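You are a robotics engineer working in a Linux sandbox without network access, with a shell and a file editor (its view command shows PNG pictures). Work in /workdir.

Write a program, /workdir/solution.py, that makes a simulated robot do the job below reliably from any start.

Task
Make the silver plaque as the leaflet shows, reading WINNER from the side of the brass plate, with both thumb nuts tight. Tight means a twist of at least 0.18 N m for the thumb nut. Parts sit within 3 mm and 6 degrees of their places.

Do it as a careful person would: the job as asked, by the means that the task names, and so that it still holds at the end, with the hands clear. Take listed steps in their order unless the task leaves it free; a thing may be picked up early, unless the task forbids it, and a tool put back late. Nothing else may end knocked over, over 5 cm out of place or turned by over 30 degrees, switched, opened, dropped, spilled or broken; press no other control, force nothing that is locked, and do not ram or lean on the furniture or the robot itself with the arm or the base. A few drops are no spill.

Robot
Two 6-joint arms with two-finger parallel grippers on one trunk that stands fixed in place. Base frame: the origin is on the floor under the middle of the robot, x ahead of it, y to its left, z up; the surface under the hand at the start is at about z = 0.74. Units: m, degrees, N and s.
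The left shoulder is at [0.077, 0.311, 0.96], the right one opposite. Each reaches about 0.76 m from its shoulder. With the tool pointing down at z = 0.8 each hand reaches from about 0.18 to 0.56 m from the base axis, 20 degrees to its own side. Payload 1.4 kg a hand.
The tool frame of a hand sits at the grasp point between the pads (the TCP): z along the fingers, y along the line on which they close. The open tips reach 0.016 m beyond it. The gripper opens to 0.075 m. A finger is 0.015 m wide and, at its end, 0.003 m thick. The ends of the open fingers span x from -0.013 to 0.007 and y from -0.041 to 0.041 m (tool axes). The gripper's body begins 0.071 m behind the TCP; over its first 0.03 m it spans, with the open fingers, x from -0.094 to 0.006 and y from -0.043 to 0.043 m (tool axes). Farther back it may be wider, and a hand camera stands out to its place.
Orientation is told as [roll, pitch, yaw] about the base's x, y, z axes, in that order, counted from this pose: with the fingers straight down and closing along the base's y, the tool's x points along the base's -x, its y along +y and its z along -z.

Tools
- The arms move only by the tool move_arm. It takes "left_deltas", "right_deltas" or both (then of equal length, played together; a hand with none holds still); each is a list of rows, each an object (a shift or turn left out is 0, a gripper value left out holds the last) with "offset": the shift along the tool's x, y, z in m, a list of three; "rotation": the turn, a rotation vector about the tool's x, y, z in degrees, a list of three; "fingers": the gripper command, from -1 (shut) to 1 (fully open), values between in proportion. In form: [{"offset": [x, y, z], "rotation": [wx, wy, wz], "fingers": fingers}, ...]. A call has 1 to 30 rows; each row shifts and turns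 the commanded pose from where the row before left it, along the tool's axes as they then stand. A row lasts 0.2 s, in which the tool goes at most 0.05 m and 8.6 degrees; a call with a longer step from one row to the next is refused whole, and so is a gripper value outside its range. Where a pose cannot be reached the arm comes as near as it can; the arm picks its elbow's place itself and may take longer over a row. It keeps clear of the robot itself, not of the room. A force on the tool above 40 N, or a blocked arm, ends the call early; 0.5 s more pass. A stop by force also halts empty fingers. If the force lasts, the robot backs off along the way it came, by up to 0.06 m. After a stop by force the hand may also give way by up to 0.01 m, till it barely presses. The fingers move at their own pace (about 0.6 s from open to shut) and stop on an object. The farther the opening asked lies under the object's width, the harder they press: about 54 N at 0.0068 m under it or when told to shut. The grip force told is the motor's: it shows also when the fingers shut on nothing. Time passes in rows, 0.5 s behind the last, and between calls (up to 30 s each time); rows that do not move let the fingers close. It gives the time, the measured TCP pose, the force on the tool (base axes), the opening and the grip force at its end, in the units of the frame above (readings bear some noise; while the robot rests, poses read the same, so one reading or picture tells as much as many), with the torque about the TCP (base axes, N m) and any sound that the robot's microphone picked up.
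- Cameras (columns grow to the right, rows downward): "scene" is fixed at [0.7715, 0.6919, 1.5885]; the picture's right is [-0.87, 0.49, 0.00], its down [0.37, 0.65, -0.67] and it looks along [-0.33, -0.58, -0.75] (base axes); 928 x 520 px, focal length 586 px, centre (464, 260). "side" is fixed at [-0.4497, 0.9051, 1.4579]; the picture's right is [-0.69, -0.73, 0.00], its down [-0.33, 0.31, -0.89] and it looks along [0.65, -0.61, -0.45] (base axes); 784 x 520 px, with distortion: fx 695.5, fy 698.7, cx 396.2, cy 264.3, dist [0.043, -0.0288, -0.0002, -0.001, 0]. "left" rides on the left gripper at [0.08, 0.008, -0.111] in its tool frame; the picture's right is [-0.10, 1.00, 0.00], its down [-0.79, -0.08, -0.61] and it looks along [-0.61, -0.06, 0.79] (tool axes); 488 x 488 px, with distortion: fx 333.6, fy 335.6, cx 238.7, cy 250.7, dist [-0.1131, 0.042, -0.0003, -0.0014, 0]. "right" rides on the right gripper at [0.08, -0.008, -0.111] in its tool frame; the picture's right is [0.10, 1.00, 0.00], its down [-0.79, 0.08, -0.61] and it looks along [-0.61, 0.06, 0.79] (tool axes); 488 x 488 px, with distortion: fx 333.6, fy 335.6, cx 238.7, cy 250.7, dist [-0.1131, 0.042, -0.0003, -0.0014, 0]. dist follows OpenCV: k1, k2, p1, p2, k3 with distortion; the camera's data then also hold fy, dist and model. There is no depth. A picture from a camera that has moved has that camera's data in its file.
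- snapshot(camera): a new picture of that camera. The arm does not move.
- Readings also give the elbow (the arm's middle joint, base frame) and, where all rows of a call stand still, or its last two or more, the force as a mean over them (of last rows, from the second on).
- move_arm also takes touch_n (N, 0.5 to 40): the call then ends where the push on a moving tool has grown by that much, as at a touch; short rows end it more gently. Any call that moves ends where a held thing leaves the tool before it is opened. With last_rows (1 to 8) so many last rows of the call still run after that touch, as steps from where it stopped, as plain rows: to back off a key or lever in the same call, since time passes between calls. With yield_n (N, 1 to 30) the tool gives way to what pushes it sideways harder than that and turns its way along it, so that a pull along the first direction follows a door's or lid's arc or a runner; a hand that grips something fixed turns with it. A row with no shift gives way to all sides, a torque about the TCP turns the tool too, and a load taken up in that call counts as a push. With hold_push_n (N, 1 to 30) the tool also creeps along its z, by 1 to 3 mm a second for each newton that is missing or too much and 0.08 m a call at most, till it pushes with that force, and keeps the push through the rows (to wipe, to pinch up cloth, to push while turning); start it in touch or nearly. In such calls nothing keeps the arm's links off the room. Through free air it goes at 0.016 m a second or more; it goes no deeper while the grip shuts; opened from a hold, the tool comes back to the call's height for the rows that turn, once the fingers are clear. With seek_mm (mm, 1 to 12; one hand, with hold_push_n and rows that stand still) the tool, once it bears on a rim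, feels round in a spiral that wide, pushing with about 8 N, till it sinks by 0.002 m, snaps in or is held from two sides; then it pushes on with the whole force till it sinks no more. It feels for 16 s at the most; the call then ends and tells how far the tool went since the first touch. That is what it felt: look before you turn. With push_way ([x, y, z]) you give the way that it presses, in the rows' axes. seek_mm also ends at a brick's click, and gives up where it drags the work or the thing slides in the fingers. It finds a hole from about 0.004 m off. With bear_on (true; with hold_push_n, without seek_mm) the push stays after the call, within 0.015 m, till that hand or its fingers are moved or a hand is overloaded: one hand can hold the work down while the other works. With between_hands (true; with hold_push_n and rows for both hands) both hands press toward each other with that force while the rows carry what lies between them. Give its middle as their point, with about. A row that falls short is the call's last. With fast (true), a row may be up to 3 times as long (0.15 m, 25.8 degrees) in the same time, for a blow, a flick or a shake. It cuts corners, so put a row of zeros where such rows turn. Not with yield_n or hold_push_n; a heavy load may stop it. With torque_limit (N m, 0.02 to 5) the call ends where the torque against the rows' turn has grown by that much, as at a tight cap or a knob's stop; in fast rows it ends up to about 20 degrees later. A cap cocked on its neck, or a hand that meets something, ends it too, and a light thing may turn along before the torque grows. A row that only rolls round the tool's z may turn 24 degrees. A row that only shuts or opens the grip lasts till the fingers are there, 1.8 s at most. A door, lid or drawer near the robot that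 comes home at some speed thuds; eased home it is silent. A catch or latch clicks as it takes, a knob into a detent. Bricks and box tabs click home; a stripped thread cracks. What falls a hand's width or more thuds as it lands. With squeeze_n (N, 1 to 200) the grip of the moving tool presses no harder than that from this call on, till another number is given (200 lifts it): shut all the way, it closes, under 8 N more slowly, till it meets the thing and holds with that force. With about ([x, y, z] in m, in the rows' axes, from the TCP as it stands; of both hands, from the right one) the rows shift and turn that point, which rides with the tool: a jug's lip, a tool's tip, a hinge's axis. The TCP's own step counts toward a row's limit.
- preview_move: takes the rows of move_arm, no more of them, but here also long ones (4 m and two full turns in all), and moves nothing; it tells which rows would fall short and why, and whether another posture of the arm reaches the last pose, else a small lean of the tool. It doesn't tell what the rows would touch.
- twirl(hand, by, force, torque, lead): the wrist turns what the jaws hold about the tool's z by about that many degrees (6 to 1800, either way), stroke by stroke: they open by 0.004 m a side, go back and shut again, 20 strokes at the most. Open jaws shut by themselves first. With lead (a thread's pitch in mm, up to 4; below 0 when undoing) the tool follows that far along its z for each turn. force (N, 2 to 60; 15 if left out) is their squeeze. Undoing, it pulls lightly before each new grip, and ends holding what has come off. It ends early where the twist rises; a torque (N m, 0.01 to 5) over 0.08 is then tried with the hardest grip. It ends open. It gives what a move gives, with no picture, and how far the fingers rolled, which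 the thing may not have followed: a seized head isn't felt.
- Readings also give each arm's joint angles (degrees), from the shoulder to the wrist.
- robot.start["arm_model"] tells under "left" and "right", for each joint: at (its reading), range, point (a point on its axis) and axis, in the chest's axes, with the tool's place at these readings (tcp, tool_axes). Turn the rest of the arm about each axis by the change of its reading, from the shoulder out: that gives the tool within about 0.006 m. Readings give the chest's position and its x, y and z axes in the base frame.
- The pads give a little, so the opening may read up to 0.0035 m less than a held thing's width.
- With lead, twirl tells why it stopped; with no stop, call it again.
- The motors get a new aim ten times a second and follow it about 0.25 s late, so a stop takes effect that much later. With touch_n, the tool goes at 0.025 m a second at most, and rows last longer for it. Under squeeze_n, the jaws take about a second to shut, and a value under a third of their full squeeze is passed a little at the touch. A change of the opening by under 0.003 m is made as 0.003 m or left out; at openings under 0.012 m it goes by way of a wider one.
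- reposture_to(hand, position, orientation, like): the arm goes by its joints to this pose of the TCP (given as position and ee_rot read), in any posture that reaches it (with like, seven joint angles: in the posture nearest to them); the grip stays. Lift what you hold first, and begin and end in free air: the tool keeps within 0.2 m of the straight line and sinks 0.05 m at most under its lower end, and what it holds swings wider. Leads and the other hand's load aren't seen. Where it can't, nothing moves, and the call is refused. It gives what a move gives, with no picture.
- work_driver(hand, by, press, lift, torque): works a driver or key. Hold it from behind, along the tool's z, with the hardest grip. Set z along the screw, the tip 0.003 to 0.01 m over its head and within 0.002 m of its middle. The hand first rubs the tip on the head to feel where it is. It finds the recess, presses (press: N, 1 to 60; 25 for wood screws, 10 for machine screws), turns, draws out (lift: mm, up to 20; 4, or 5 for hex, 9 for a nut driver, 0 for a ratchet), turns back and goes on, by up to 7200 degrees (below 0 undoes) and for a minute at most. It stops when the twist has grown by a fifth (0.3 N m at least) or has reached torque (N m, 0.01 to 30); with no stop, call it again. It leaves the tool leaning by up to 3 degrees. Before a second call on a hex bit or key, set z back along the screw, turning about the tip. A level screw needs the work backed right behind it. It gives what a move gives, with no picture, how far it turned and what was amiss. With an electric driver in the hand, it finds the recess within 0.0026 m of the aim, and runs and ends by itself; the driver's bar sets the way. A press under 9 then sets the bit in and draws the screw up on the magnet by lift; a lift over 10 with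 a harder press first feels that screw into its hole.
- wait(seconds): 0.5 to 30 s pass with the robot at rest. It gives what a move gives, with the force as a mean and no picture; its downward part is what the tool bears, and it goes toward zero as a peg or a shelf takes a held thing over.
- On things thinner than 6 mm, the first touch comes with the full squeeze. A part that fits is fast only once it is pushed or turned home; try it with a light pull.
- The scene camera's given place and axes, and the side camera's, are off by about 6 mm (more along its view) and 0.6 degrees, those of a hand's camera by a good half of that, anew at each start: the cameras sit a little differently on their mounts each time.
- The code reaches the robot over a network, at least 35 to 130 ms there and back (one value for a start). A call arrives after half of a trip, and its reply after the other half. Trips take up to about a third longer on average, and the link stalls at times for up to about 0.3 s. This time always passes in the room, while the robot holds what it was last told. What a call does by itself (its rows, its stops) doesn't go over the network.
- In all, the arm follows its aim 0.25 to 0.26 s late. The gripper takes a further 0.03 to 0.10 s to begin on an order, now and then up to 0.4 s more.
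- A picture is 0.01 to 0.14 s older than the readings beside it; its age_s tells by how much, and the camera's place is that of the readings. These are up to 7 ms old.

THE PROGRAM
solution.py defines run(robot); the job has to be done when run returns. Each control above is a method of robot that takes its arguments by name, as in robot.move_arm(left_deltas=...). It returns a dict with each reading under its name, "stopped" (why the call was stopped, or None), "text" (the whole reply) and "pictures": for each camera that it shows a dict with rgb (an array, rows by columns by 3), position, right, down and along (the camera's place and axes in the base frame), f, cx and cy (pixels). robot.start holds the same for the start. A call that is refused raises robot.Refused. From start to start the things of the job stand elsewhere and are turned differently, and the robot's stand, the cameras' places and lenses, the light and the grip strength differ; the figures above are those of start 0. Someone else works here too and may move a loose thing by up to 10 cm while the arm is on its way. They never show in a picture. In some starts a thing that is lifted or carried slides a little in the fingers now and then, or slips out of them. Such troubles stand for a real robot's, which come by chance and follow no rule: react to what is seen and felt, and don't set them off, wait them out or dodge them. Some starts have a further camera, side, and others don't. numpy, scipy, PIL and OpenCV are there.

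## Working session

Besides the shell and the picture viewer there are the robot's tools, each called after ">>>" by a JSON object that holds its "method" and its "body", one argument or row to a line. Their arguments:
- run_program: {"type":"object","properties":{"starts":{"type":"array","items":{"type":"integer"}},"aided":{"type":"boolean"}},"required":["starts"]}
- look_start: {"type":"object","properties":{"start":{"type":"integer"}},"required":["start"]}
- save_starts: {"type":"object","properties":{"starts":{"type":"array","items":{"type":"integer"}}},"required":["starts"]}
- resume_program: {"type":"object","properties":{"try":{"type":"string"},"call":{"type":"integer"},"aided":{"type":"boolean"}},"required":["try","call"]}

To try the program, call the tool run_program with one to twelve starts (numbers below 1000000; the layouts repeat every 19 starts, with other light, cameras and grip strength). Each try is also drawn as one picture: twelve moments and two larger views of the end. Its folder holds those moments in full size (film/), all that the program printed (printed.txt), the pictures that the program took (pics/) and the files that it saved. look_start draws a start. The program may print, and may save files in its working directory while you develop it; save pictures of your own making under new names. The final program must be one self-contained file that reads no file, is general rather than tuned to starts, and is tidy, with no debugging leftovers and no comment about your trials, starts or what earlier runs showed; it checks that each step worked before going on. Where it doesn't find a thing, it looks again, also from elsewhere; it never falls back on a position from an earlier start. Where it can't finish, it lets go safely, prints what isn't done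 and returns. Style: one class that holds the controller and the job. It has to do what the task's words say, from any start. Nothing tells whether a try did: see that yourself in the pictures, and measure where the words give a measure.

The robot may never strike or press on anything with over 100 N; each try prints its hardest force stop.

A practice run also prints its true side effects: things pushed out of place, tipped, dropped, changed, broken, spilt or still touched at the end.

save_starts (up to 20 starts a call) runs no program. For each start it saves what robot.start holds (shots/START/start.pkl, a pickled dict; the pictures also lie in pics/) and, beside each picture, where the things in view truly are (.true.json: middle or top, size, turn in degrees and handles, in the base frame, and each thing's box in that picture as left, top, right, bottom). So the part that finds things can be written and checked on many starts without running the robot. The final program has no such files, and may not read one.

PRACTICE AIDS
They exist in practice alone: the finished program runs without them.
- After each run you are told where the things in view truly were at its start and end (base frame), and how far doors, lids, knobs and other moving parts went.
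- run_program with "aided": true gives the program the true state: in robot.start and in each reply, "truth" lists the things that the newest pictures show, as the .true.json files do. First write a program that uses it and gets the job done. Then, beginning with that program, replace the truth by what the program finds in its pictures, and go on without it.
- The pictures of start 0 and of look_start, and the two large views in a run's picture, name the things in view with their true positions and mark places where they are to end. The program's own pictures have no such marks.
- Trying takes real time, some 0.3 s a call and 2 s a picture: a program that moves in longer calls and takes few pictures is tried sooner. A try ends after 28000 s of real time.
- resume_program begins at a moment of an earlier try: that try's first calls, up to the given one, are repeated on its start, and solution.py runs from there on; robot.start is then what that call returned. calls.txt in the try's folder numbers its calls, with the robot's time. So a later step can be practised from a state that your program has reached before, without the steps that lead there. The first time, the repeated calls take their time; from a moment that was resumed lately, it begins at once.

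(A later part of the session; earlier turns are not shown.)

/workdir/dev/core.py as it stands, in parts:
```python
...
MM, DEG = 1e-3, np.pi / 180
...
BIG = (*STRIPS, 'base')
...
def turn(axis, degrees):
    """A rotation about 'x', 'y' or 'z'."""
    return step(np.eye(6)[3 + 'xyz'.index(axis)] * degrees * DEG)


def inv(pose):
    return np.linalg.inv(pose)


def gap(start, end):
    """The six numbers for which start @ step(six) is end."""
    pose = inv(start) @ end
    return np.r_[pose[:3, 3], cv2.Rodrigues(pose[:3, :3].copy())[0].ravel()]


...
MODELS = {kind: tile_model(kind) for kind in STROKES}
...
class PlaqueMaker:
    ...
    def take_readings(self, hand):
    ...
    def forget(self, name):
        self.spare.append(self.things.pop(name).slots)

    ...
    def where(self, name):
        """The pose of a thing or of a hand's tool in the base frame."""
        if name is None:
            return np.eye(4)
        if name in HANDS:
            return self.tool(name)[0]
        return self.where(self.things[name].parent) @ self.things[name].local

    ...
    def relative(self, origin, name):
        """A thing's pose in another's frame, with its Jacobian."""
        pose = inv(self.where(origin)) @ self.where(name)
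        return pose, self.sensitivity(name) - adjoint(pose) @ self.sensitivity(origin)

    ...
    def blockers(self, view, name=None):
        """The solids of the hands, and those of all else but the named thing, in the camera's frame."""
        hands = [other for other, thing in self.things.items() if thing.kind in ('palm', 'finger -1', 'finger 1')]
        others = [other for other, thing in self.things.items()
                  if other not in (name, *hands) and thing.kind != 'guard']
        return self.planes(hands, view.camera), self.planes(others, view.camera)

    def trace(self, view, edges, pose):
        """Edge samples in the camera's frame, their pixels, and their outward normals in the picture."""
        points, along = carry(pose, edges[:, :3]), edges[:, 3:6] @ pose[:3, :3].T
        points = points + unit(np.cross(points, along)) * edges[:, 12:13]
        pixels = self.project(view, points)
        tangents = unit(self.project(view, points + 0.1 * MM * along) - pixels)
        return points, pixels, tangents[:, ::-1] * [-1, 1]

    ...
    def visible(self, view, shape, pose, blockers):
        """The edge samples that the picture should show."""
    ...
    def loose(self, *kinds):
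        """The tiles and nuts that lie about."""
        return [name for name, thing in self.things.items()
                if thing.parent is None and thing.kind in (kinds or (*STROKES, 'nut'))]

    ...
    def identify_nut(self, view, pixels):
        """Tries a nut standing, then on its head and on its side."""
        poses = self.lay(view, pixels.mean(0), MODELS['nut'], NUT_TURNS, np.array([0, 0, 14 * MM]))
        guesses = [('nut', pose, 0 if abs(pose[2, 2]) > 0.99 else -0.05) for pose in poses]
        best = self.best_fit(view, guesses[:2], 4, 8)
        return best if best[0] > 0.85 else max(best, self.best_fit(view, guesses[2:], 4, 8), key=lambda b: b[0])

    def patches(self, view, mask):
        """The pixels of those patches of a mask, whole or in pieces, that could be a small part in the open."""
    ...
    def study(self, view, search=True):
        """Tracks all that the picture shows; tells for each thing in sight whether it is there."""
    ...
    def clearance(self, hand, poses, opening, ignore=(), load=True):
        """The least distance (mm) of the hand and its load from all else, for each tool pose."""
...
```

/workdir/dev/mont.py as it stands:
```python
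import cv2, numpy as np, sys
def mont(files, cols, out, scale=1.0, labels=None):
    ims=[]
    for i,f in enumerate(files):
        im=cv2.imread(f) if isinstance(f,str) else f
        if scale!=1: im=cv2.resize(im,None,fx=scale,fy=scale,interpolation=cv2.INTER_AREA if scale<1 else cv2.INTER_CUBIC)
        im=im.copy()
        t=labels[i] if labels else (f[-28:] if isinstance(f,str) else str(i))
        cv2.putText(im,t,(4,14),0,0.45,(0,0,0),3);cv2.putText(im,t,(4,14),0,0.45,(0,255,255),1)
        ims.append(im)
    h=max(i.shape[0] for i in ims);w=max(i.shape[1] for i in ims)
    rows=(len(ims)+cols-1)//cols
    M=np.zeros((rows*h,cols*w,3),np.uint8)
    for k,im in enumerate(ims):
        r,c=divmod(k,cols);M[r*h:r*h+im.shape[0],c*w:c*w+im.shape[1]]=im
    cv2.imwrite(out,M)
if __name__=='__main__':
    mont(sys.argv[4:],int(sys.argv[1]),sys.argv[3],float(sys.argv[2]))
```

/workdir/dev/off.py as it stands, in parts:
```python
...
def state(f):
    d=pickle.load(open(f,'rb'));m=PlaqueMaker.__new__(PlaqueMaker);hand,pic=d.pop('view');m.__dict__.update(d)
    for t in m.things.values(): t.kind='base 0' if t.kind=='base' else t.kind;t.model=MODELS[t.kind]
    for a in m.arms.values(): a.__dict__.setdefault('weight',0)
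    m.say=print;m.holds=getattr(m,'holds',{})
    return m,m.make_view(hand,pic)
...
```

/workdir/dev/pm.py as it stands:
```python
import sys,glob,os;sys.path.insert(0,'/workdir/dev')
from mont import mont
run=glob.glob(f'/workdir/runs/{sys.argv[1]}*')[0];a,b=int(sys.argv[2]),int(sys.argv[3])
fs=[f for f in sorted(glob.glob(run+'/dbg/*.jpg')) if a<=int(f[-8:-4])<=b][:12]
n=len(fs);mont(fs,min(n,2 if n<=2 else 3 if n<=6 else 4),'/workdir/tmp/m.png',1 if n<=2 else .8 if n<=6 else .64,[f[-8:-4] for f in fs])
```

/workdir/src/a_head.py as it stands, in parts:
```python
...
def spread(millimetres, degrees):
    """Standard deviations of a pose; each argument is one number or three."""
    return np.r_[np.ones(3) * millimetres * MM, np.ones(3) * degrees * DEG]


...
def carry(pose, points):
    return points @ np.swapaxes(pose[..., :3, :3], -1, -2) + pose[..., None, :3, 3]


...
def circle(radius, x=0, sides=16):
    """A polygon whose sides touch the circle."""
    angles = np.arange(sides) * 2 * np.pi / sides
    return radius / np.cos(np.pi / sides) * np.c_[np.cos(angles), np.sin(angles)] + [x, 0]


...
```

>>> {"method": "run_program", "body": {
  "starts": [122,112]
}}

```text
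start 122: the program ran to its end; ended at 1033 s after 527 calls; force stops 0; side effects: none; picture: runs/026_start122/film.png
truly, at the start (base frame, m): backing strip middle [0.558, 0.015, 0.765], turned -90.0 degrees; window strip middle [0.47, 0.015, 0.765], turned -90.0 degrees; star tile middle [0.744, -0.245, 0.759], turned -58.0 degrees; letter w tile middle [0.47, 0.265, 0.759], turned 0.0 degrees; letter i tile middle [0.429, -0.287, 0.759], turned -65.0 degrees; letter n tile middle [0.505, 0.35, 0.759], turned -167.0 degrees; letter n tile middle [0.517, -0.215, 0.759], turned -176.0 degrees; letter e tile middle [0.759, 0.266, 0.759], turned 117.0 degrees; letter r tile middle [0.559, 0.322, 0.759], turned 58.0 degrees; star tile middle [0.544, -0.332, 0.759], turned 115.0 degrees; thumb nut middle [0.684, 0.39, 0.752], turned 173.0 degrees; thumb nut middle [0.491, -0.337, 0.76], turned 86.0 degrees; strip rest middle [0.515, 0.015, 0.755], turned -90.0 degrees; letter l tile middle [0.54, 0.265, 0.759], turned -90.0 degrees; letter t tile middle [0.47, -0.235, 0.759], turned -180.0 degrees; plaque base middle [0.672, 0.015, 0.775], turned -90.0 degrees
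truly, at the end (base frame, m): backing strip middle [0.499, 0.015, 0.787], turned -91.0 degrees; window strip middle [0.499, 0.015, 0.795], turned -91.0 degrees; star tile middle [0.744, -0.245, 0.759], turned -58.0 degrees; letter w tile middle [0.47, 0.265, 0.759], turned 0.0 degrees; letter i tile middle [0.429, -0.287, 0.759], turned -65.0 degrees; letter n tile middle [0.505, 0.35, 0.759], turned -167.0 degrees; letter n tile middle [0.517, -0.215, 0.759], turned -176.0 degrees; letter e tile middle [0.759, 0.266, 0.759], turned 117.0 degrees; letter r tile middle [0.559, 0.322, 0.759], turned 58.0 degrees; star tile middle [0.544, -0.332, 0.759], turned 115.0 degrees; thumb nut middle [0.706, 0.414, 0.754], turned 78.0 degrees; thumb nut middle [0.502, 0.183, 0.81], turned 146.0 degrees; letter t tile middle [0.47, -0.235, 0.759], turned -180.0 degrees; letter l tile middle [0.54, 0.265, 0.759], turned -90.0 degrees
181 move_arm STOPPED stopped in row 4 (left hand): the held thing left the tool; the commanded pose is now the 
[182 t=266 r=339] RECOVER nut 6 left 0.0
[212 t=317 r=392] RECOVER nut 12 None None
[329 t=582 r=807] RECOVER nut 15 None None
[383 t=707 r=915] RECOVER nut 16 None None
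[390 t=723 r=934] RECOVER nut 17 None None
Not done: tightening the right nut; fitting W in window 2; fitting I in window 3; fitting N in window 4; fitting N in window 5; fitting E in window 6; fitting R in window 7; fitting star in window 1; fitting star in window 8; checking the tiles; putting the plaque back in its place; seeing all tiles in their windows
[527 t=1033 r=1183] END

start 112: the program ran to its end; ended at 295 s after 231 calls; force stops 0; side effects: none; picture: runs/026_start112/film.png
truly, at the start (base frame, m): backing strip middle [0.458, 0.115, 0.765], turned -90.0 degrees; window strip middle [0.37, 0.115, 0.765], turned -90.0 degrees; star tile middle [0.51, -0.135, 0.759], turned -90.0 degrees; letter w tile middle [0.37, 0.365, 0.759], turned 0.0 degrees; letter i tile middle [0.362, -0.186, 0.759], turned 120.0 degrees; letter n tile middle [0.428, 0.498, 0.753], turned -107.0 degrees; letter n tile middle [0.625, -0.123, 0.759], turned 12.0 degrees; letter e tile middle [0.482, 0.482, 0.757], turned 123.0 degrees; letter r tile middle [0.621, 0.356, 0.759], turned -102.0 degrees; star tile middle [0.54, -0.229, 0.759], turned 124.0 degrees; thumb nut middle [0.662, 0.487, 0.752], turned 51.0 degrees; thumb nut middle [0.413, -0.21, 0.76], turned -55.0 degrees; letter t tile middle [0.37, -0.135, 0.759], turned 180.0 degrees; strip rest middle [0.415, 0.115, 0.755], turned -90.0 degrees; letter l tile middle [0.44, 0.365, 0.759], turned -90.0 degrees; plaque base middle [0.572, 0.115, 0.775], turned -90.0 degrees
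truly, at the end (base frame, m): backing strip middle [0.489, 0.114, 0.787], turned -88.0 degrees; window strip middle [0.368, 0.113, 0.765], turned -89.0 degrees; star tile middle [0.51, -0.135, 0.759], turned -90.0 degrees; letter w tile middle [0.37, 0.365, 0.759], turned 0.0 degrees; letter i tile middle [0.362, -0.186, 0.759], turned 120.0 degrees; letter n tile middle [0.428, 0.498, 0.753], turned -107.0 degrees; letter n tile middle [0.625, -0.123, 0.759], turned 12.0 degrees; letter e tile middle [0.482, 0.482, 0.757], turned 123.0 degrees; letter r tile middle [0.621, 0.356, 0.759], turned -102.0 degrees; star tile middle [0.54, -0.229, 0.759], turned 124.0 degrees; thumb nut middle [0.662, 0.487, 0.752], turned 51.0 degrees; thumb nut middle [0.413, -0.21, 0.76], turned -55.0 degrees; letter l tile middle [0.44, 0.365, 0.759], turned -90.0 degrees; letter t tile middle [0.37, -0.135, 0.759], turned 180.0 degrees; strip rest middle [0.414, 0.114, 0.755], turned -89.0 degrees; plaque base middle [0.475, 0.113, 0.785], turned -88.0 degrees
Not done: fitting the backing strip; fitting the window strip; bringing the base forward; tightening the left nut; tightening the right nut; fitting W in window 2; fitting I in window 3; fitting N in window 4; fitting N in window 5; fitting E in window 6; fitting R in window 7; fitting star in window 1; fitting star in window 8; checking the tiles; putting the plaque back in its place; seeing all tiles in their windows
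[231 t=295 r=388] END
```

```bash
cd /workdir; cut -c1-200 runs/026_start112/say.txt | grep -v "NOT$" | head -60; grep -c . runs/026_start112/say.txt
```

```text
[17 t=33 r=30] CHECKPOINT finding the work
[39 t=71 r=66] ['W 1', 'L 2', 'E 3', 'R 4', 'nut 5', 'I 6', 'T 7', 'star 8', 'star 9', 'nut 10', 'N 11']
[39 t=71 r=66] CHECKPOINT finding the small parts
[58 t=95 r=93] moved backing [ 1.3  0.  -0.4  0.4 -0.  -0.2]
[58 t=95 r=93] CHECKPOINT moving the backing aside
[79 t=122 r=125] moved base [-0.7  0.3  0.4 -0.2  0.   0.6]
[79 t=122 r=125] CHECKPOINT lifting the base onto the rest
[95 t=145 r=151] holes [-1.4 -0.1 38.8 -1.4 -0.7 38.7]
[97 t=148 r=155]    land l 14 miss [-0.2  1.1  0.5] trim [0. 0.]
[97 t=148 r=155]    land r 14 miss [-0.4  0.   0.5] trim [0. 0.]
[99 t=148 r=157] holes [-1.2 -0.3 19.6 -1.3  2.  19.6]
[106 t=155 r=168] seated [-1.7  0.  -2.  -1.7 -1.2 -3.6]
[120 t=168 r=187] holes [-0.8  1.5 35.2 -0.8 -0.4 35.1]
[122 t=171 r=190]    land l 14 miss [-0.8  2.6  5.6] trim [0. 0.]
[122 t=171 r=190]    land r 14 miss [0.2 3.  2.7] trim [0. 0.]
[125 t=176 r=200] holes [-1.6  0.2 19.2 -1.6 -0.5 20.1]
[132 t=183 r=211] seated [-3.2 -0.7 -2.  -3.2 -1.3 -3.8]
[143 t=194 r=227] holes [-1.3 -0.3 37.  -1.3 -0.4 35.5]
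[145 t=196 r=231]    land l 14 miss [-0.4  1.3  4.2] trim [0. 0.]
[145 t=196 r=231]    land r 14 miss [0.6 1.6 3. ] trim [0. 0.]
[148 t=201 r=242] holes [-1.4 -0.  19.1 -1.4 -0.3 22.4]
[155 t=208 r=253] seated [-1.1 -0.4 -1.9 -1.1 -1.4 -3.2]
[167 t=220 r=270] holes [ 0.4  1.9 36.   0.4  0.3 37. ]
[169 t=223 r=274]    land l 14 miss [-1.1  1.7  5.3] trim [0. 0.]
[169 t=223 r=274]    land r 14 miss [-1.   0.1  3.4] trim [0. 0.]
[172 t=228 r=285] holes [-1.6  0.4 20.3 -1.6 -1.5 20.7]
[179 t=234 r=296] seated [-2.6 -0.6 -2.1 -2.6  0.1 -4. ]
[193 t=248 r=316] holes [ 0.   0.5 36.3  0.  -0.1 36.5]
[195 t=250 r=320]    land l 14 miss [-1.   1.4  4.7] trim [0. 0.]
[195 t=250 r=320]    land r 14 miss [ 0.5  1.8 -1.1] trim [0. 0.]
[198 t=255 r=330] holes [-1.7  0.2 19.3 -1.7 -0.9 16.3]
[205 t=262 r=340] seated [-1.5 -0.4 -2.6 -1.5 -1.2 -3.8]
[218 t=274 r=359] holes [-1.2 -0.  36.1 -1.2 -0.1 37.1]
[220 t=278 r=363]    land l 14 miss [-0.3  1.4  4.9] trim [0. 0.]
[220 t=278 r=363]    land r 14 miss [0.4 1.2 3.6] trim [0. 0.]
[223 t=282 r=373] holes [-1.9  0.6 21.4 -1.9 -0.2 20.5]
[230 t=290 r=385] seated [-3.5  0.3 -2.1 -3.5 -1.2 -4. ]
[231 t=295 r=388] END
54
```

```bash
cd /workdir; grep -v "stroke\|twist\|NOT$\|land" runs/026_start122/say.txt | cut -c1-200 | awk '!/search/ || c++<3' | head -70
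```

```text
[17 t=37 r=32] CHECKPOINT finding the work
[39 t=74 r=66] ['N 1', 'W 2', 'R 3', 'L 4', 'E 5', 'nut 6', 'I 7', 'T 8', 'star 9', 'N 10', 'nut 12', 'star 13']
[39 t=74 r=66] CHECKPOINT finding the small parts
[60 t=104 r=96] moved backing [ 0.1 -0.9 -0.5 -0.  -0.1 -0.2]
[60 t=104 r=96] CHECKPOINT moving the backing aside
[77 t=127 r=125] moved base [ 0.8 -1.5 -0.9  0.6 -0.1  0.1]
[77 t=127 r=125] CHECKPOINT lifting the base onto the rest
[91 t=150 r=149] holes [ 0.6  1.5 38.7  0.6  0.6 38.9]
[96 t=158 r=163] holes [-3.1  7.3 10.7 -3.2 -0.3 13.3]
[103 t=165 r=174] seated [ 1.2  0.1 -1.6  1.2  0.8  0.5]
[103 t=165 r=174] CHECKPOINT fitting the backing strip
[115 t=185 r=197] holes [-1.9  1.  38.5 -1.9  0.6 38.2]
[120 t=193 r=211] holes [ 1.1  0.8 22.3  1.1  2.5 25.7]
[124 t=196 r=219] holes [ 1.6  1.2 20.7  1.5  2.2 24.8]
[128 t=199 r=226] holes [ 1.8  0.2 20.9  1.8  3.  25.2]
[132 t=202 r=233] holes [-0.8  1.4 18.2 -0.9  2.7 25.3]
[136 t=205 r=241] holes [ 3.1  0.4  8.5  2.6  0.9 26.6]
[140 t=209 r=250] holes [-1.1 -0.5 13.3 -1.1 -0.2 14.9]
[147 t=215 r=260] seated [ 0.3 -0.3  7.6  0.3  0.3  7.7]
[147 t=215 r=260] CHECKPOINT fitting the window strip
[168 t=241 r=308] moved base [-0.1 -0.9  0.2  0.  -0.  -0.1]
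[168 t=241 r=308] CHECKPOINT bringing the base forward
[168 t=241 r=312] fetch nut 6 [695.7 377.3 754.1] tilt 65 ('left', False, 14.5, np.float64(32.0))
[181 t=264 r=339] STOPPED stopped in row 4 (left hand): the held thing left the tool; the commanded pose is now the measured one
[182 t=266 r=339] RECOVER nut 6 left 0.0
[195 t=285 r=363] fetch nut 12 [ 481.7 -346.3  762.8] tilt 1 ('right', False, 11.0, np.float64(44.0))
[212 t=317 r=392] RECOVER nut 12 None None
[214 t=321 r=397] fetch nut 14 [587.2   0.9 764.1] tilt 0 ('left', False, 5.6, np.float64(44.0))
[228 t=351 r=425] fetch nut 14 [442.7 334.8 763.5] tilt 0 ('left', True, 0.1, np.float64(44.0))
[240 t=373 r=459] nut [-0.6 -0.   8.6]
[305 t=540 r=764] STOPPED stopped in row 10 (left hand): the torque grew by the amount asked; the commanded pose is now the measured one
[322 t=559 r=788] CHECKPOINT tightening the left nut
[322 t=559 r=788] search nut [472.6 -95.4 759. ]
[325 t=568 r=799] fetch nut 15 [711.5 387.4 756.1] tilt 66 ('left', False, 21.1, np.float64(32.0))
[329 t=582 r=807] RECOVER nut 15 None None
[339 t=601 r=827] search nut [472.6 -95.4 759. ]
[342 t=611 r=835] search nut [ 468.1 -275.4  759. ]
[379 t=696 r=908] fetch nut 16 [711.  405.4 760. ] tilt 49 ('left', False, 12.7, np.int64(35))
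[383 t=707 r=915] RECOVER nut 16 None None
[387 t=712 r=927] fetch nut 17 [717.6 398.6 754.2] tilt 43 ('left', False, 17.3, np.float64(44.0))
[390 t=723 r=934] RECOVER nut 17 None None
[527 t=1033 r=1183] END
```

```bash
cd /workdir; python dev/pm.py 026_start112 94 106
```

```text
(no output)
```

View /workdir/tmp/m.png

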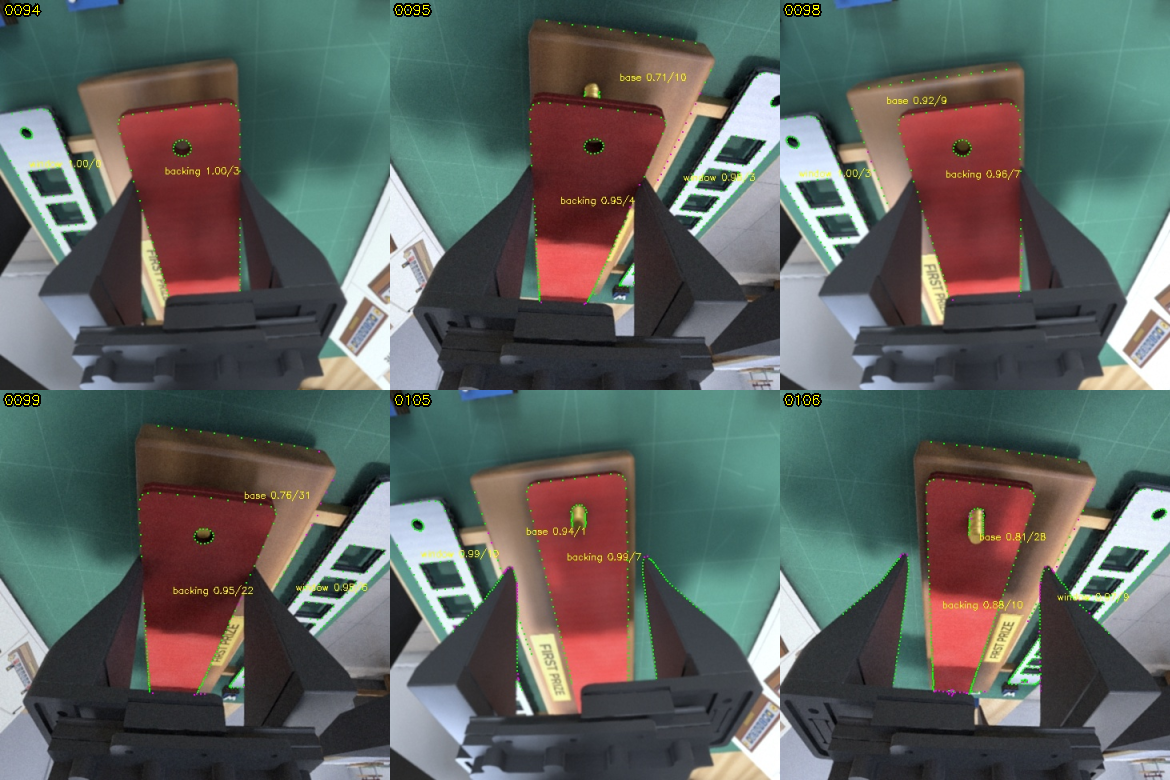

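```bash
cd /workdir; cat > dev/zoom.py <<'E'
"""zoom.py RUN frame x0 y0 x1 y1 names... : predicted edges before the look (cyan) and fitted (green)"""
import sys;sys.path.insert(0,'/workdir/dev')
from off import *
def zoom(run,n,box,names,k=4):
    m,v=state(f'/workdir/runs/{run}/dbg/{n:04d}.pkl');x0,y0,x1,y1=box
    im=cv2.resize(np.uint8(np.clip(v.rgb[y0:y1,x0:x1,::-1]*1.3,0,255)),None,fx=k,fy=k,interpolation=cv2.INTER_CUBIC)
    def dots(name,col):
        P=m.relative(v.camera,name)[0];e=m.visible(v,m.things[name].model,P,m.blockers(v,name))
        for u in m.trace(v,e,P)[1]: cv2.circle(im,tuple(np.round((u-[x0,y0]+.5)*k-.5).astype(int).tolist()),2,col,-1)
    for a in names: dots(a,(255,255,0))
    print(n,m.study(v,False))
    for a in names: dots(a,(0,255,0))
    return im
if __name__=='__main__':
    run=sys.argv[1];ims=[zoom(run,int(n),eval(sys.argv[3]),sys.argv[4:],3) for n in sys.argv[2].split(',')]
    cv2.imwrite('/workdir/tmp/m.png',np.hstack(ims))
E
python dev/zoom.py 026_start112 105,106 "(110,40,340,300)" base backing
```

```text
105 {'backing': True, 'window': True, 'base': True, 'W 1': None, 'L 2': None, 'E 3': None, 'R 4': None, 'nut 5': None}
106 {'backing': True, 'window': True, 'base': True, 'I 6': None, 'T 7': None, 'star 8': None, 'star 9': None, 'nut 10': None, 'N 11': None}
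```

View /workdir/tmp/m.png

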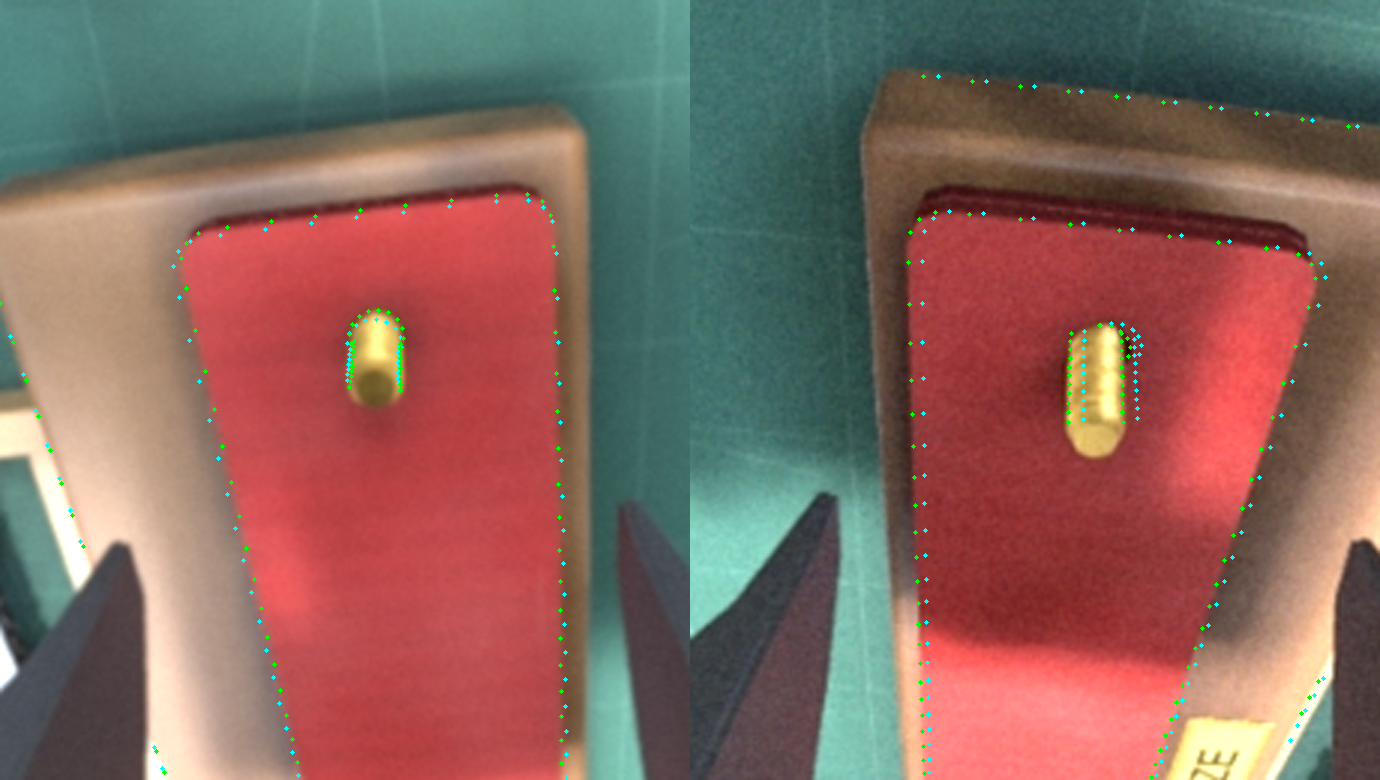

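```bash
cd /workdir; cat > tmp/t44.py <<'E'
import sys;sys.path.insert(0,'dev')
from off import *
run=sys.argv[1]
for f in sorted(glob.glob(f'runs/{run}/dbg/*.pkl')):
    n=int(f[-8:-4])
    if not int(sys.argv[2])<=n<=int(sys.argv[3]): continue
    m,v=state(f);out=[]
    tr=m.track
    def track(view,name,doubt=None):
        ok=tr(view,name,doubt)
        if m.last is not None: out.append('%s%s %d/%.0f'%(name[:4],'' if ok else '!',m.last.count,m.last.strain))
        return ok
    m.track=track;m.study(v,False)
    print(n,v.hand[0],*[(gap(np.eye(4),m.things[x].local)/spread(1,1)).round(1) for x in BIG if x in m.things],*out)
E
python tmp/t44.py 026_start112 50 132
```

```text
57 l [  4.8 -49.6  19.6   0.4   0.1  -0.7] [  3.7 -46.5  11.9  -0.3   0.1  -0.6] [ -0.9 171.8  22.7  -1.   -0.   -1.6] left 103/0 back 87/1
58 r [  4.7 -50.2  19.5  -0.    0.   -0.7] [  3.8 -46.1  11.9  -0.3   0.1  -0.6] [ -0.9 172.2  22.7  -1.   -0.   -1.6] righ 103/0 back 109/4
62 l [  4.6 -50.1  19.8   0.    0.   -0.7] [  3.9 -46.2  11.9  -0.3   0.1  -0.6] [  4.5 169.1  24.4  -0.8  -0.2  -0.4] base! 21/6 R 4 82/14 base 58/1 base 58/1
63 r [  4.5 -50.1  19.8   0.    0.   -0.7] [  4.  -46.1  11.9  -0.3   0.1  -0.6] [  5.  168.5  24.4  -0.8  -0.2  -0.6] base 92/20 N 11! 94/92 N 11 94/0 N 11 94/0
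65 l [  4.6 -50.1  19.8   0.    0.   -0.7] [  3.9 -46.1  11.9  -0.3   0.1  -0.6] [  4.9 168.6  24.4  -0.8  -0.2  -0.6] base 61/2 R 4 82/2
66 r [  4.6 -50.1  19.8   0.   -0.   -0.7] [  3.9 -46.1  11.9  -0.3   0.1  -0.6] [  5.  168.6  24.4  -0.8  -0.2  -0.6] base 97/3 N 11 94/2
78 l [  4.9 -49.9  19.8   0.   -0.   -0.7] [  4.3 -45.8  11.9  -0.3   0.1  -0.6] [-0.7 71.8 35.3 -0.7 -0.3  0.4] base 62/1 L 2 82/5 R 4 74/3 nut ! 11/34
79 r [  4.9 -50.2  19.8   0.   -0.   -0.8] [  4.3 -46.1  11.9  -0.3   0.1  -0.6] [-0.7 72.3 34.4 -0.2  0.   0.6] base 109/6 star! 72/66 N 11 104/4 star 72/0 star 72/0
83 l [  4.5 -50.4  19.8   0.    0.   -0.7] [  4.4 -46.1  11.9  -0.4   0.1  -0.6] [-0.6 72.6 34.   0.   0.   0.6] left 102/0 back 88/2 base 16/2
84 r [  4.1 -50.5  20.    0.   -0.   -0.7] [  4.5 -46.1  11.9  -0.3   0.1  -0.6] [-0.3 72.7 33.9  0.1  0.   0.6] righ 101/0 back 139/4 base 19/17
94 l [-0.1 71.7 72.4 -0.3  0.2  0.4] [  4.2 -50.6  13.3  -0.9   0.1  -0.3] [-0.4 72.9 33.9  0.1  0.   0.7] back 67/3 wind! 90/62 wind 90/0 wind 90/0
95 r [-0.7 72.1 72.7 -0.3  0.   0.5] [  3.7 -50.1  12.6  -0.9   0.2  -0.1] [ 0.6 72.5 34.   0.   0.   0.6] back 97/4 wind 123/3 base 25/10
98 l [-0.1 73.1 55.4  0.4 -0.3  1. ] [  3.4 -50.3  12.   -0.9   0.2  -0.3] [ 1.7 71.9 34.  -0.   0.   0.6] back 66/7 wind 81/3 base 22/9
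99 r [ 0.2 72.3 53.7  0.1  0.   0.8] [  3.2 -50.4  11.   -1.    0.2  -0.2] [ 1.5 71.4 34.1 -0.  -0.   0.4] back 97/22 wind 101/6 base 22/31
105 l [ 0.  71.2 31.5 -0.6  0.2  0.3] [  3.5 -50.2  11.   -1.    0.2  -0.1] [ 1.6 71.6 34.1 -0.  -0.   0.5] left 108/0 back 78/7 wind 79/10 base 34/1
106 r [-0.1 71.5 31.3 -0.8  0.3  0.4] [  3.5 -50.   11.   -0.9   0.3  -0.1] [ 1.6 72.1 34.2 -0.1 -0.   0.6] righ 101/1 back 128/10 wind 161/9 base 51/28
110 l [-0.1 71.5 31.3 -0.9  0.3  0.4] [  3.5 -50.   11.   -0.9   0.3  -0.1] [ 1.6 72.1 34.2 -0.1 -0.   0.6] left 103/0 back 89/4 wind 95/3 base 35/1
111 r [-0.1 71.5 31.4 -0.8  0.3  0.4] [  3.5 -50.   11.1  -0.8   0.2  -0.1] [ 1.7 72.1 34.2 -0.2 -0.   0.6] back 144/1 wind 136/2 base 62/3
119 l [ 1.2 70.7 69.2 -0.1  0.1  0.7] [  3.6 -50.1  11.1  -0.8   0.2  -0.1] [-0.8 70.4 34.2 -0.2 -0.   0.6] back 73/0 wind 95/5 base! 12/9 base 24/0 base 24/0
120 r [ 1.1 70.9 69.5 -0.2 -0.1  0.7] [  3.6 -50.1  11.1  -0.8   0.3  -0.1] [ 1.9 70.1 34.4 -0.4 -0.1  1.1] back 114/5 wind 128/1 base! 15/2 base 30/1 base 30/1
124 l [ 0.9 71.7 54.4  0.1 -0.2  1. ] [  3.6 -50.3  11.   -0.8   0.3  -0.1] [ 3.1 70.6 34.5 -0.4 -0.1  0.8] back 72/1 wind 87/3 base 15/9
125 r [ 1.  71.4 54.2 -0.3 -0.2  0.9] [  3.5 -50.3  11.   -0.8   0.3  -0.1] [ 2.6 71.4 34.6 -0.3 -0.1  1. ] back 111/12 wind 107/3 base 28/21
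131 l [-0.6 70.  31.5 -0.6  0.5  0.8] [  3.5 -50.3  11.   -0.8   0.3  -0.1] [ 2.7 71.5 34.6 -0.3 -0.1  1. ] left 97/0 back 87/11 wind 100/1 base 41/2
132 r [-0.4 70.2 31.7 -0.9  0.2  0.9] [  3.5 -50.2  11.1  -0.8   0.3  -0.1] [ 2.8 71.3 34.5 -0.3 -0.1  1. ] righ 101/1 back 135/15 wind 159/6 base 64/11
```

```bash
cd /workdir; python dev/pm.py 026_start122 168 196; cp tmp/m.png tmp/m1.png; python dev/pm.py 026_start122 323 392; python - <<'E'
import pickle,numpy as np
L=pickle.load(open('runs/026_start122/log.pkl','rb'))
for l in L:
    if 168<l['n']<186: r=l['r'];print(l['n'],l['kind'],np.round(np.array(r['left_position'])*1e3),np.round(r['left_ee_rot']),r['left_gripper_width'],r['left_finger_force'],r['left_contact_force'],len(l['kw'].get('left_deltas',[])))
E
```

```text
169 move_arm [482. 192. 841.] [  1. -22. -21.] 0.025 0.2 [2.4, -0.5, -0.8] 0
170 reposture_to [481. 192. 842.] [  1. -23. -21.] 0.025 0.1 [4.2, -0.7, -0.2] 0
171 move_arm [670. 380. 793.] [ 27.  17. -94.] 0.0319 0.0 [0.0, -0.1, 0.9] 22Traceback (most recent call last):
  File "<stdin>", line 4, in <module>
KeyError: 'left_position'
```

View /workdir/tmp/m1.png

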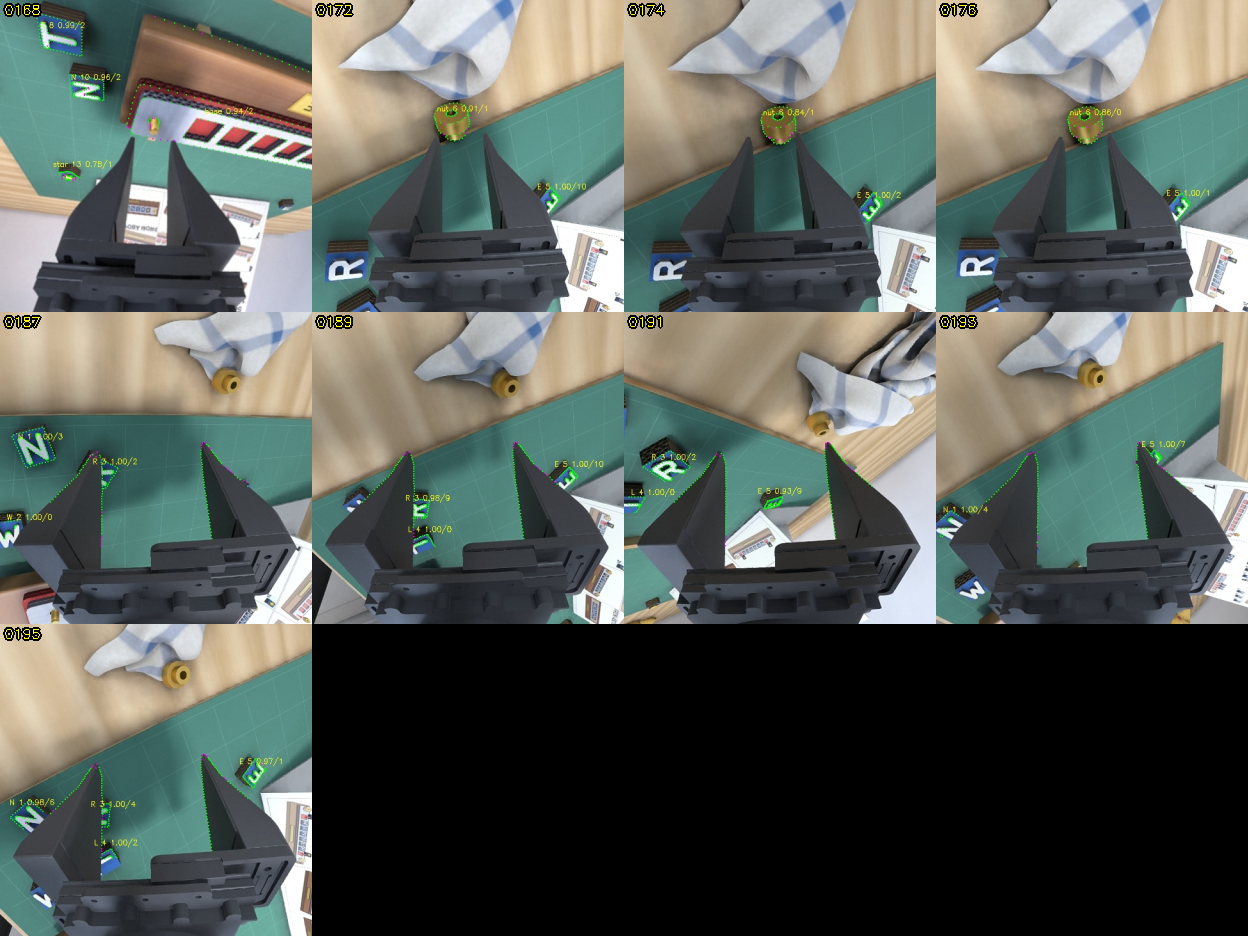

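View /workdir/tmp/m.png

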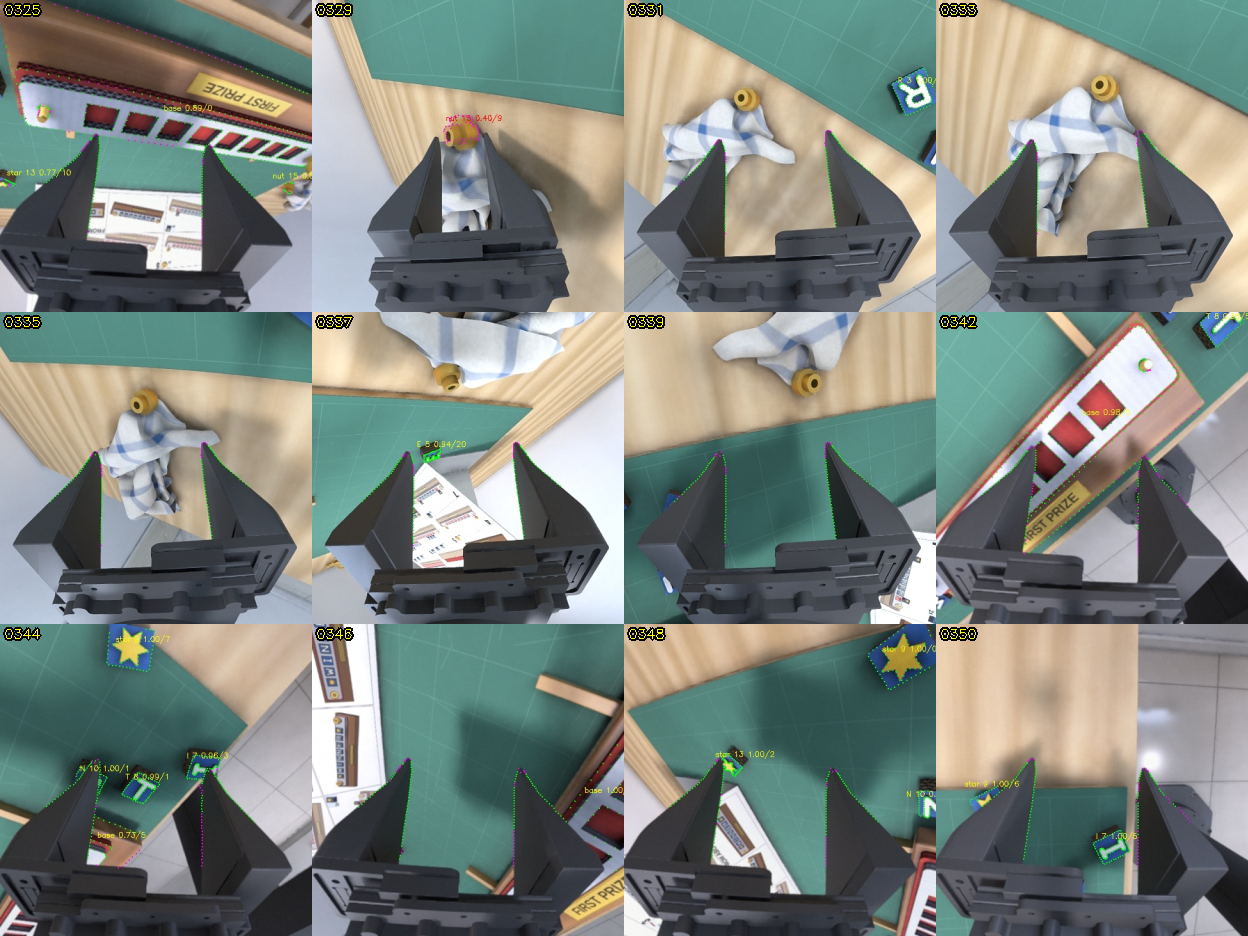

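```bash
cd /workdir; cat dev/lg.py; python - <<'E'
import pickle,numpy as np
L=pickle.load(open('runs/026_start122/log.pkl','rb'))
for l in L:
    if 170<l['n']<184 and l['kind']!='snapshot': r=l['r'];print(l['n'],l['kind'],np.round(np.array(r['left_position'])*1e3),np.round(r['left_ee_rot']),r['left_gripper_width'],r['left_finger_force'],r['left_contact_force'],len(l['kw'].get('left_deltas',[])))
E
python dev/zoom.py 026_start122 172,176 "(140,120,300,300)" "nut 6"
```

```text
import sys,pickle,glob,numpy as np
run=glob.glob(f'/workdir/runs/{sys.argv[1]}*')[0];a,b=int(sys.argv[2]),int(sys.argv[3])
for l in pickle.load(open(run+'/log.pkl','rb')):
    if a<=l['n']<=b:
        r=l['r'];hs=[h for h in('left','right') if h+'_deltas' in l['kw'] or l['kw'].get('hand')==h]
        print(l['n'],l['kind'],l['kw'].get('camera',''),*[f"{h[0]} rows {len(l['kw'].get(h+'_deltas',[]))} p {r[h+'_position']} w {r[h+'_gripper_width']} f {r[h+'_finger_force']} F {r[h+'_contact_force']}" for h in hs],r.get('stopped') or '')
171 move_arm [670. 380. 793.] [ 27.  17. -94.] 0.0319 0.0 [0.0, -0.1, 0.9] 22
173 move_arm [662. 385. 788.] [ 25.  17. -93.] 0.0319 0.1 [-1.7, 0.1, 0.1] 3
175 move_arm [666. 381. 792.] [ 24.  17. -93.] 0.0319 0.1 [-3.8, 0.7, 0.8] 2
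177 move_arm [681. 390. 764.] [ 24.  17. -93.] 0.0319 0.1 [-1.9, 0.2, 0.8] 7
178 move_arm [681. 391. 764.] [ 24.  17. -93.] 0.0319 0.0 [1.4, 0.0, -0.6] 1
179 move_arm [680. 391. 764.] [ 23.  17. -93.] 0.0271 25.4 [-5.4, -1.5, 0.7] 1
180 move_arm [678. 388. 794.] [ 23.  17. -93.] 0.0271 25.7 [1.3, -0.4, -2.6] 7
181 move_arm [650. 386. 820.] [ 25.  14. -81.] 0.0 0.0 [-1.5, 0.4, -0.1] 20
182 reposture_to [650. 386. 821.] [ 26.  14. -81.] 0.0 0.0 [2.9, -1.3, 1.1] 0
183 move_arm [650. 387. 821.] [ 26.  14. -81.] 0.0 0.1 [1.9, 0.0, 0.9] 1
172 {'base': None, 'N 1': None, 'W 2': None, 'R 3': None, 'L 4': None, 'E 5': True, 'nut 6': True}
176 {'base': None, 'N 1': None, 'W 2': None, 'R 3': None, 'L 4': None, 'E 5': True, 'nut 6': True}
```

View /workdir/tmp/m.png

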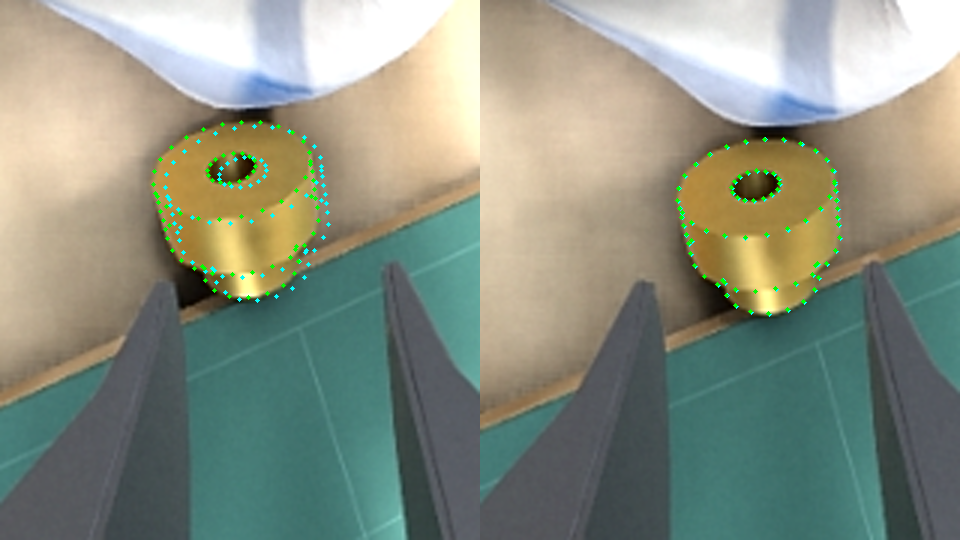

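```bash
cd /workdir; cat > tmp/t45.py <<'E'
import sys;sys.path.insert(0,'dev')
from off import *
m,v=state('runs/026_start122/dbg/0176.pkl');m.study(v,False)
L={l['n']:l for l in pickle.load(open('runs/026_start122/log.pkl','rb'))}
for n in (177,178,179):
    m.state=L[n]['r'];m.arms['left'].aim=L[n]['aim']['left'];m.take_readings('left')
    P=m.relative('left','nut 6')[0]
    print(n,'nut head centre in tool',carry(P,np.array([[0,0,.016]]))[0]/MM,'axis',P[:3,2],'clear',m.clearance('left',[m.where('left')],m.arms['left'].opening,['nut 6']))
print(m.where('nut 6'))
E
python tmp/t45.py
```

```text
177 nut head centre in tool [ 2.81 -0.44 10.78] axis [ 0.98 -0.   -0.18] clear [1.99]
178 nut head centre in tool [ 1.46 -0.31 10.89] axis [ 0.99 -0.   -0.17] clear [2.36]
179 nut head centre in tool [ 1.24  0.07 10.7 ] axis [ 0.99 -0.01 -0.17] clear [3.19]
[[-0.06 -1.   -0.02  0.7 ]
 [ 0.42 -0.04  0.91  0.36]
 [-0.91  0.05  0.42  0.75]
 [ 0.    0.    0.    1.  ]]
```

```bash
cd /workdir; cat > tmp/t46.py <<'E'
import sys;sys.path.insert(0,'dev')
from off import *
import core
if len(sys.argv)>1: core.NUT_TURNS=np.array([np.eye(4),turn('y',180)]+[turn('z',w)@turn('y',t) for w in range(0,360,24) for t in eval(sys.argv[1])])
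ims=[]
for n in (187,189,191,193,195,329,331,333,335,337,339):
    m,v=state(f'runs/026_start122/dbg/{n:04d}.pkl')
    r,g,b=np.moveaxis(cv2.GaussianBlur(v.rgb,(0,0),.8),2,0)
    brass=(g-b-0.5*np.abs(r-g)>0.27*(g+10))&(r>0.7*g)
    for x in m.loose('nut'): m.forget(x)
    for px in m.patches(v,brass):
        t=time.time();s,k,P,_=m.identify_nut(v,px)
        if P is None: print(n,'none');continue
        print(n,len(px),'%.2f'%s,carry(P,MODELS['nut'].middle)[0]/MM,P[:3,2],'%.1fs'%(time.time()-t))
        x,y=np.clip(px.mean(0).astype(int),40,447);im=cv2.resize(np.uint8(v.rgb[y-40:y+40,x-40:x+40,::-1]),None,fx=3,fy=3,interpolation=cv2.INTER_CUBIC)
        C=inv(m.where(v.camera))@P;e=m.visible(v,MODELS['nut'],C,m.blockers(v))
        for u in m.trace(v,e,C)[1]: cv2.circle(im,tuple(np.round((u-[x-40,y-40]+.5)*3-.5).astype(int).tolist()),1,(0,0,255),-1)
        ims.append(im)
ims+=[ims[0]*0]*(-len(ims)%6);cv2.imwrite('tmp/m.png',np.vstack([np.hstack(ims[k:k+6]) for k in range(0,len(ims),6)]))
E
python tmp/t46.py "(40,65,90,115,140)"
```

```text
187 1296 0.77 [716.97 398.96 751.94] [-0.05  0.29 -0.96] 1.9s
189 1317 0.54 [714.12 399.39 753.96] [ 0. -0.  1.] 1.9s
191 948 0.67 [718.55 396.72 751.58] [-0.46  0.38 -0.8 ] 1.5s
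193 1347 0.76 [716.57 398.71 752.21] [-0.04  0.29 -0.95] 1.8s
195 1351 0.62 [717.4  400.48 753.32] [-0.03  0.33 -0.94] 1.9s
329 1946 0.53 [715.44 397.23 753.2 ] [ 0.54  0.36 -0.76] 2.2s
331 1047 0.84 [718.73 399.05 751.85] [-0.06  0.28 -0.96] 1.7s
333 1338 0.84 [717.34 399.01 752.05] [-0.05  0.29 -0.95] 1.9s
335 1227 0.81 [718.23 399.22 753.57] [-0.04  0.28 -0.96] 1.8s
337 1256 0.52 [724.32 395.99 751.56] [-0.92  0.22  0.33] 1.8s
339 1479 0.87 [716.68 399.06 751.35] [-0.06  0.28 -0.96] 2.0s
```

View /workdir/tmp/m.png

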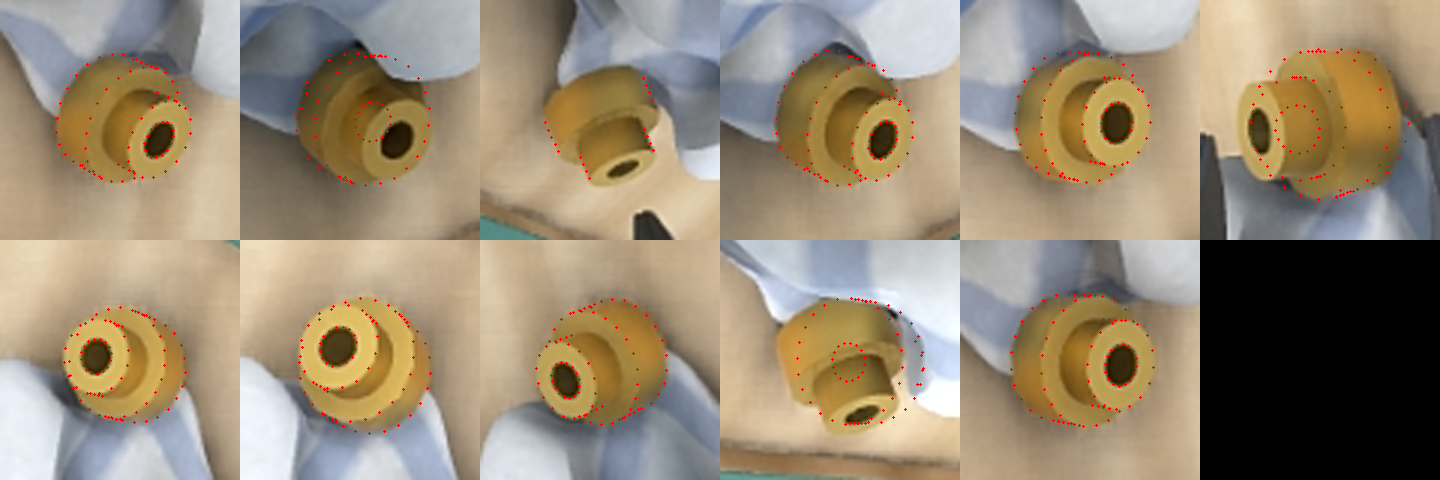

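```bash
cd /workdir; python dev/pm.py 026_start122 198 218; python tmp/t46.py "(20,45,65,90,115,140,160)" | cut -c1-80; python dev/pm.py 026_start122 198 218
```

```text
187 1296 0.84 [717.03 398.97 751.69] [-0.06  0.28 -0.96] 2.7s
189 1317 0.76 [716.73 397.89 750.67] [-0.07  0.28 -0.96] 2.7s
191 948 0.85 [718.75 396.7  751.5 ] [-0.06  0.28 -0.96] 2.4s
193 1347 0.83 [716.32 398.85 752.55] [-0.04  0.29 -0.95] 2.7s
195 1351 0.88 [717.26 399.87 752.76] [-0.05  0.29 -0.96] 2.8s
329 1946 0.86 [718.09 398.31 752.13] [-0.04  0.27 -0.96] 2.9s
331 1047 0.90 [718.77 399.05 751.88] [-0.05  0.28 -0.96] 2.4s
333 1338 0.91 [717.27 398.87 752.29] [-0.05  0.29 -0.96] 2.8s
335 1227 0.86 [718.35 399.26 753.46] [-0.04  0.28 -0.96] 2.6s
337 1256 0.77 [716.94 396.75 752.33] [-0.05  0.28 -0.96] 2.7s
339 1479 0.91 [716.67 399.07 751.39] [-0.06  0.28 -0.96] 2.8s
```

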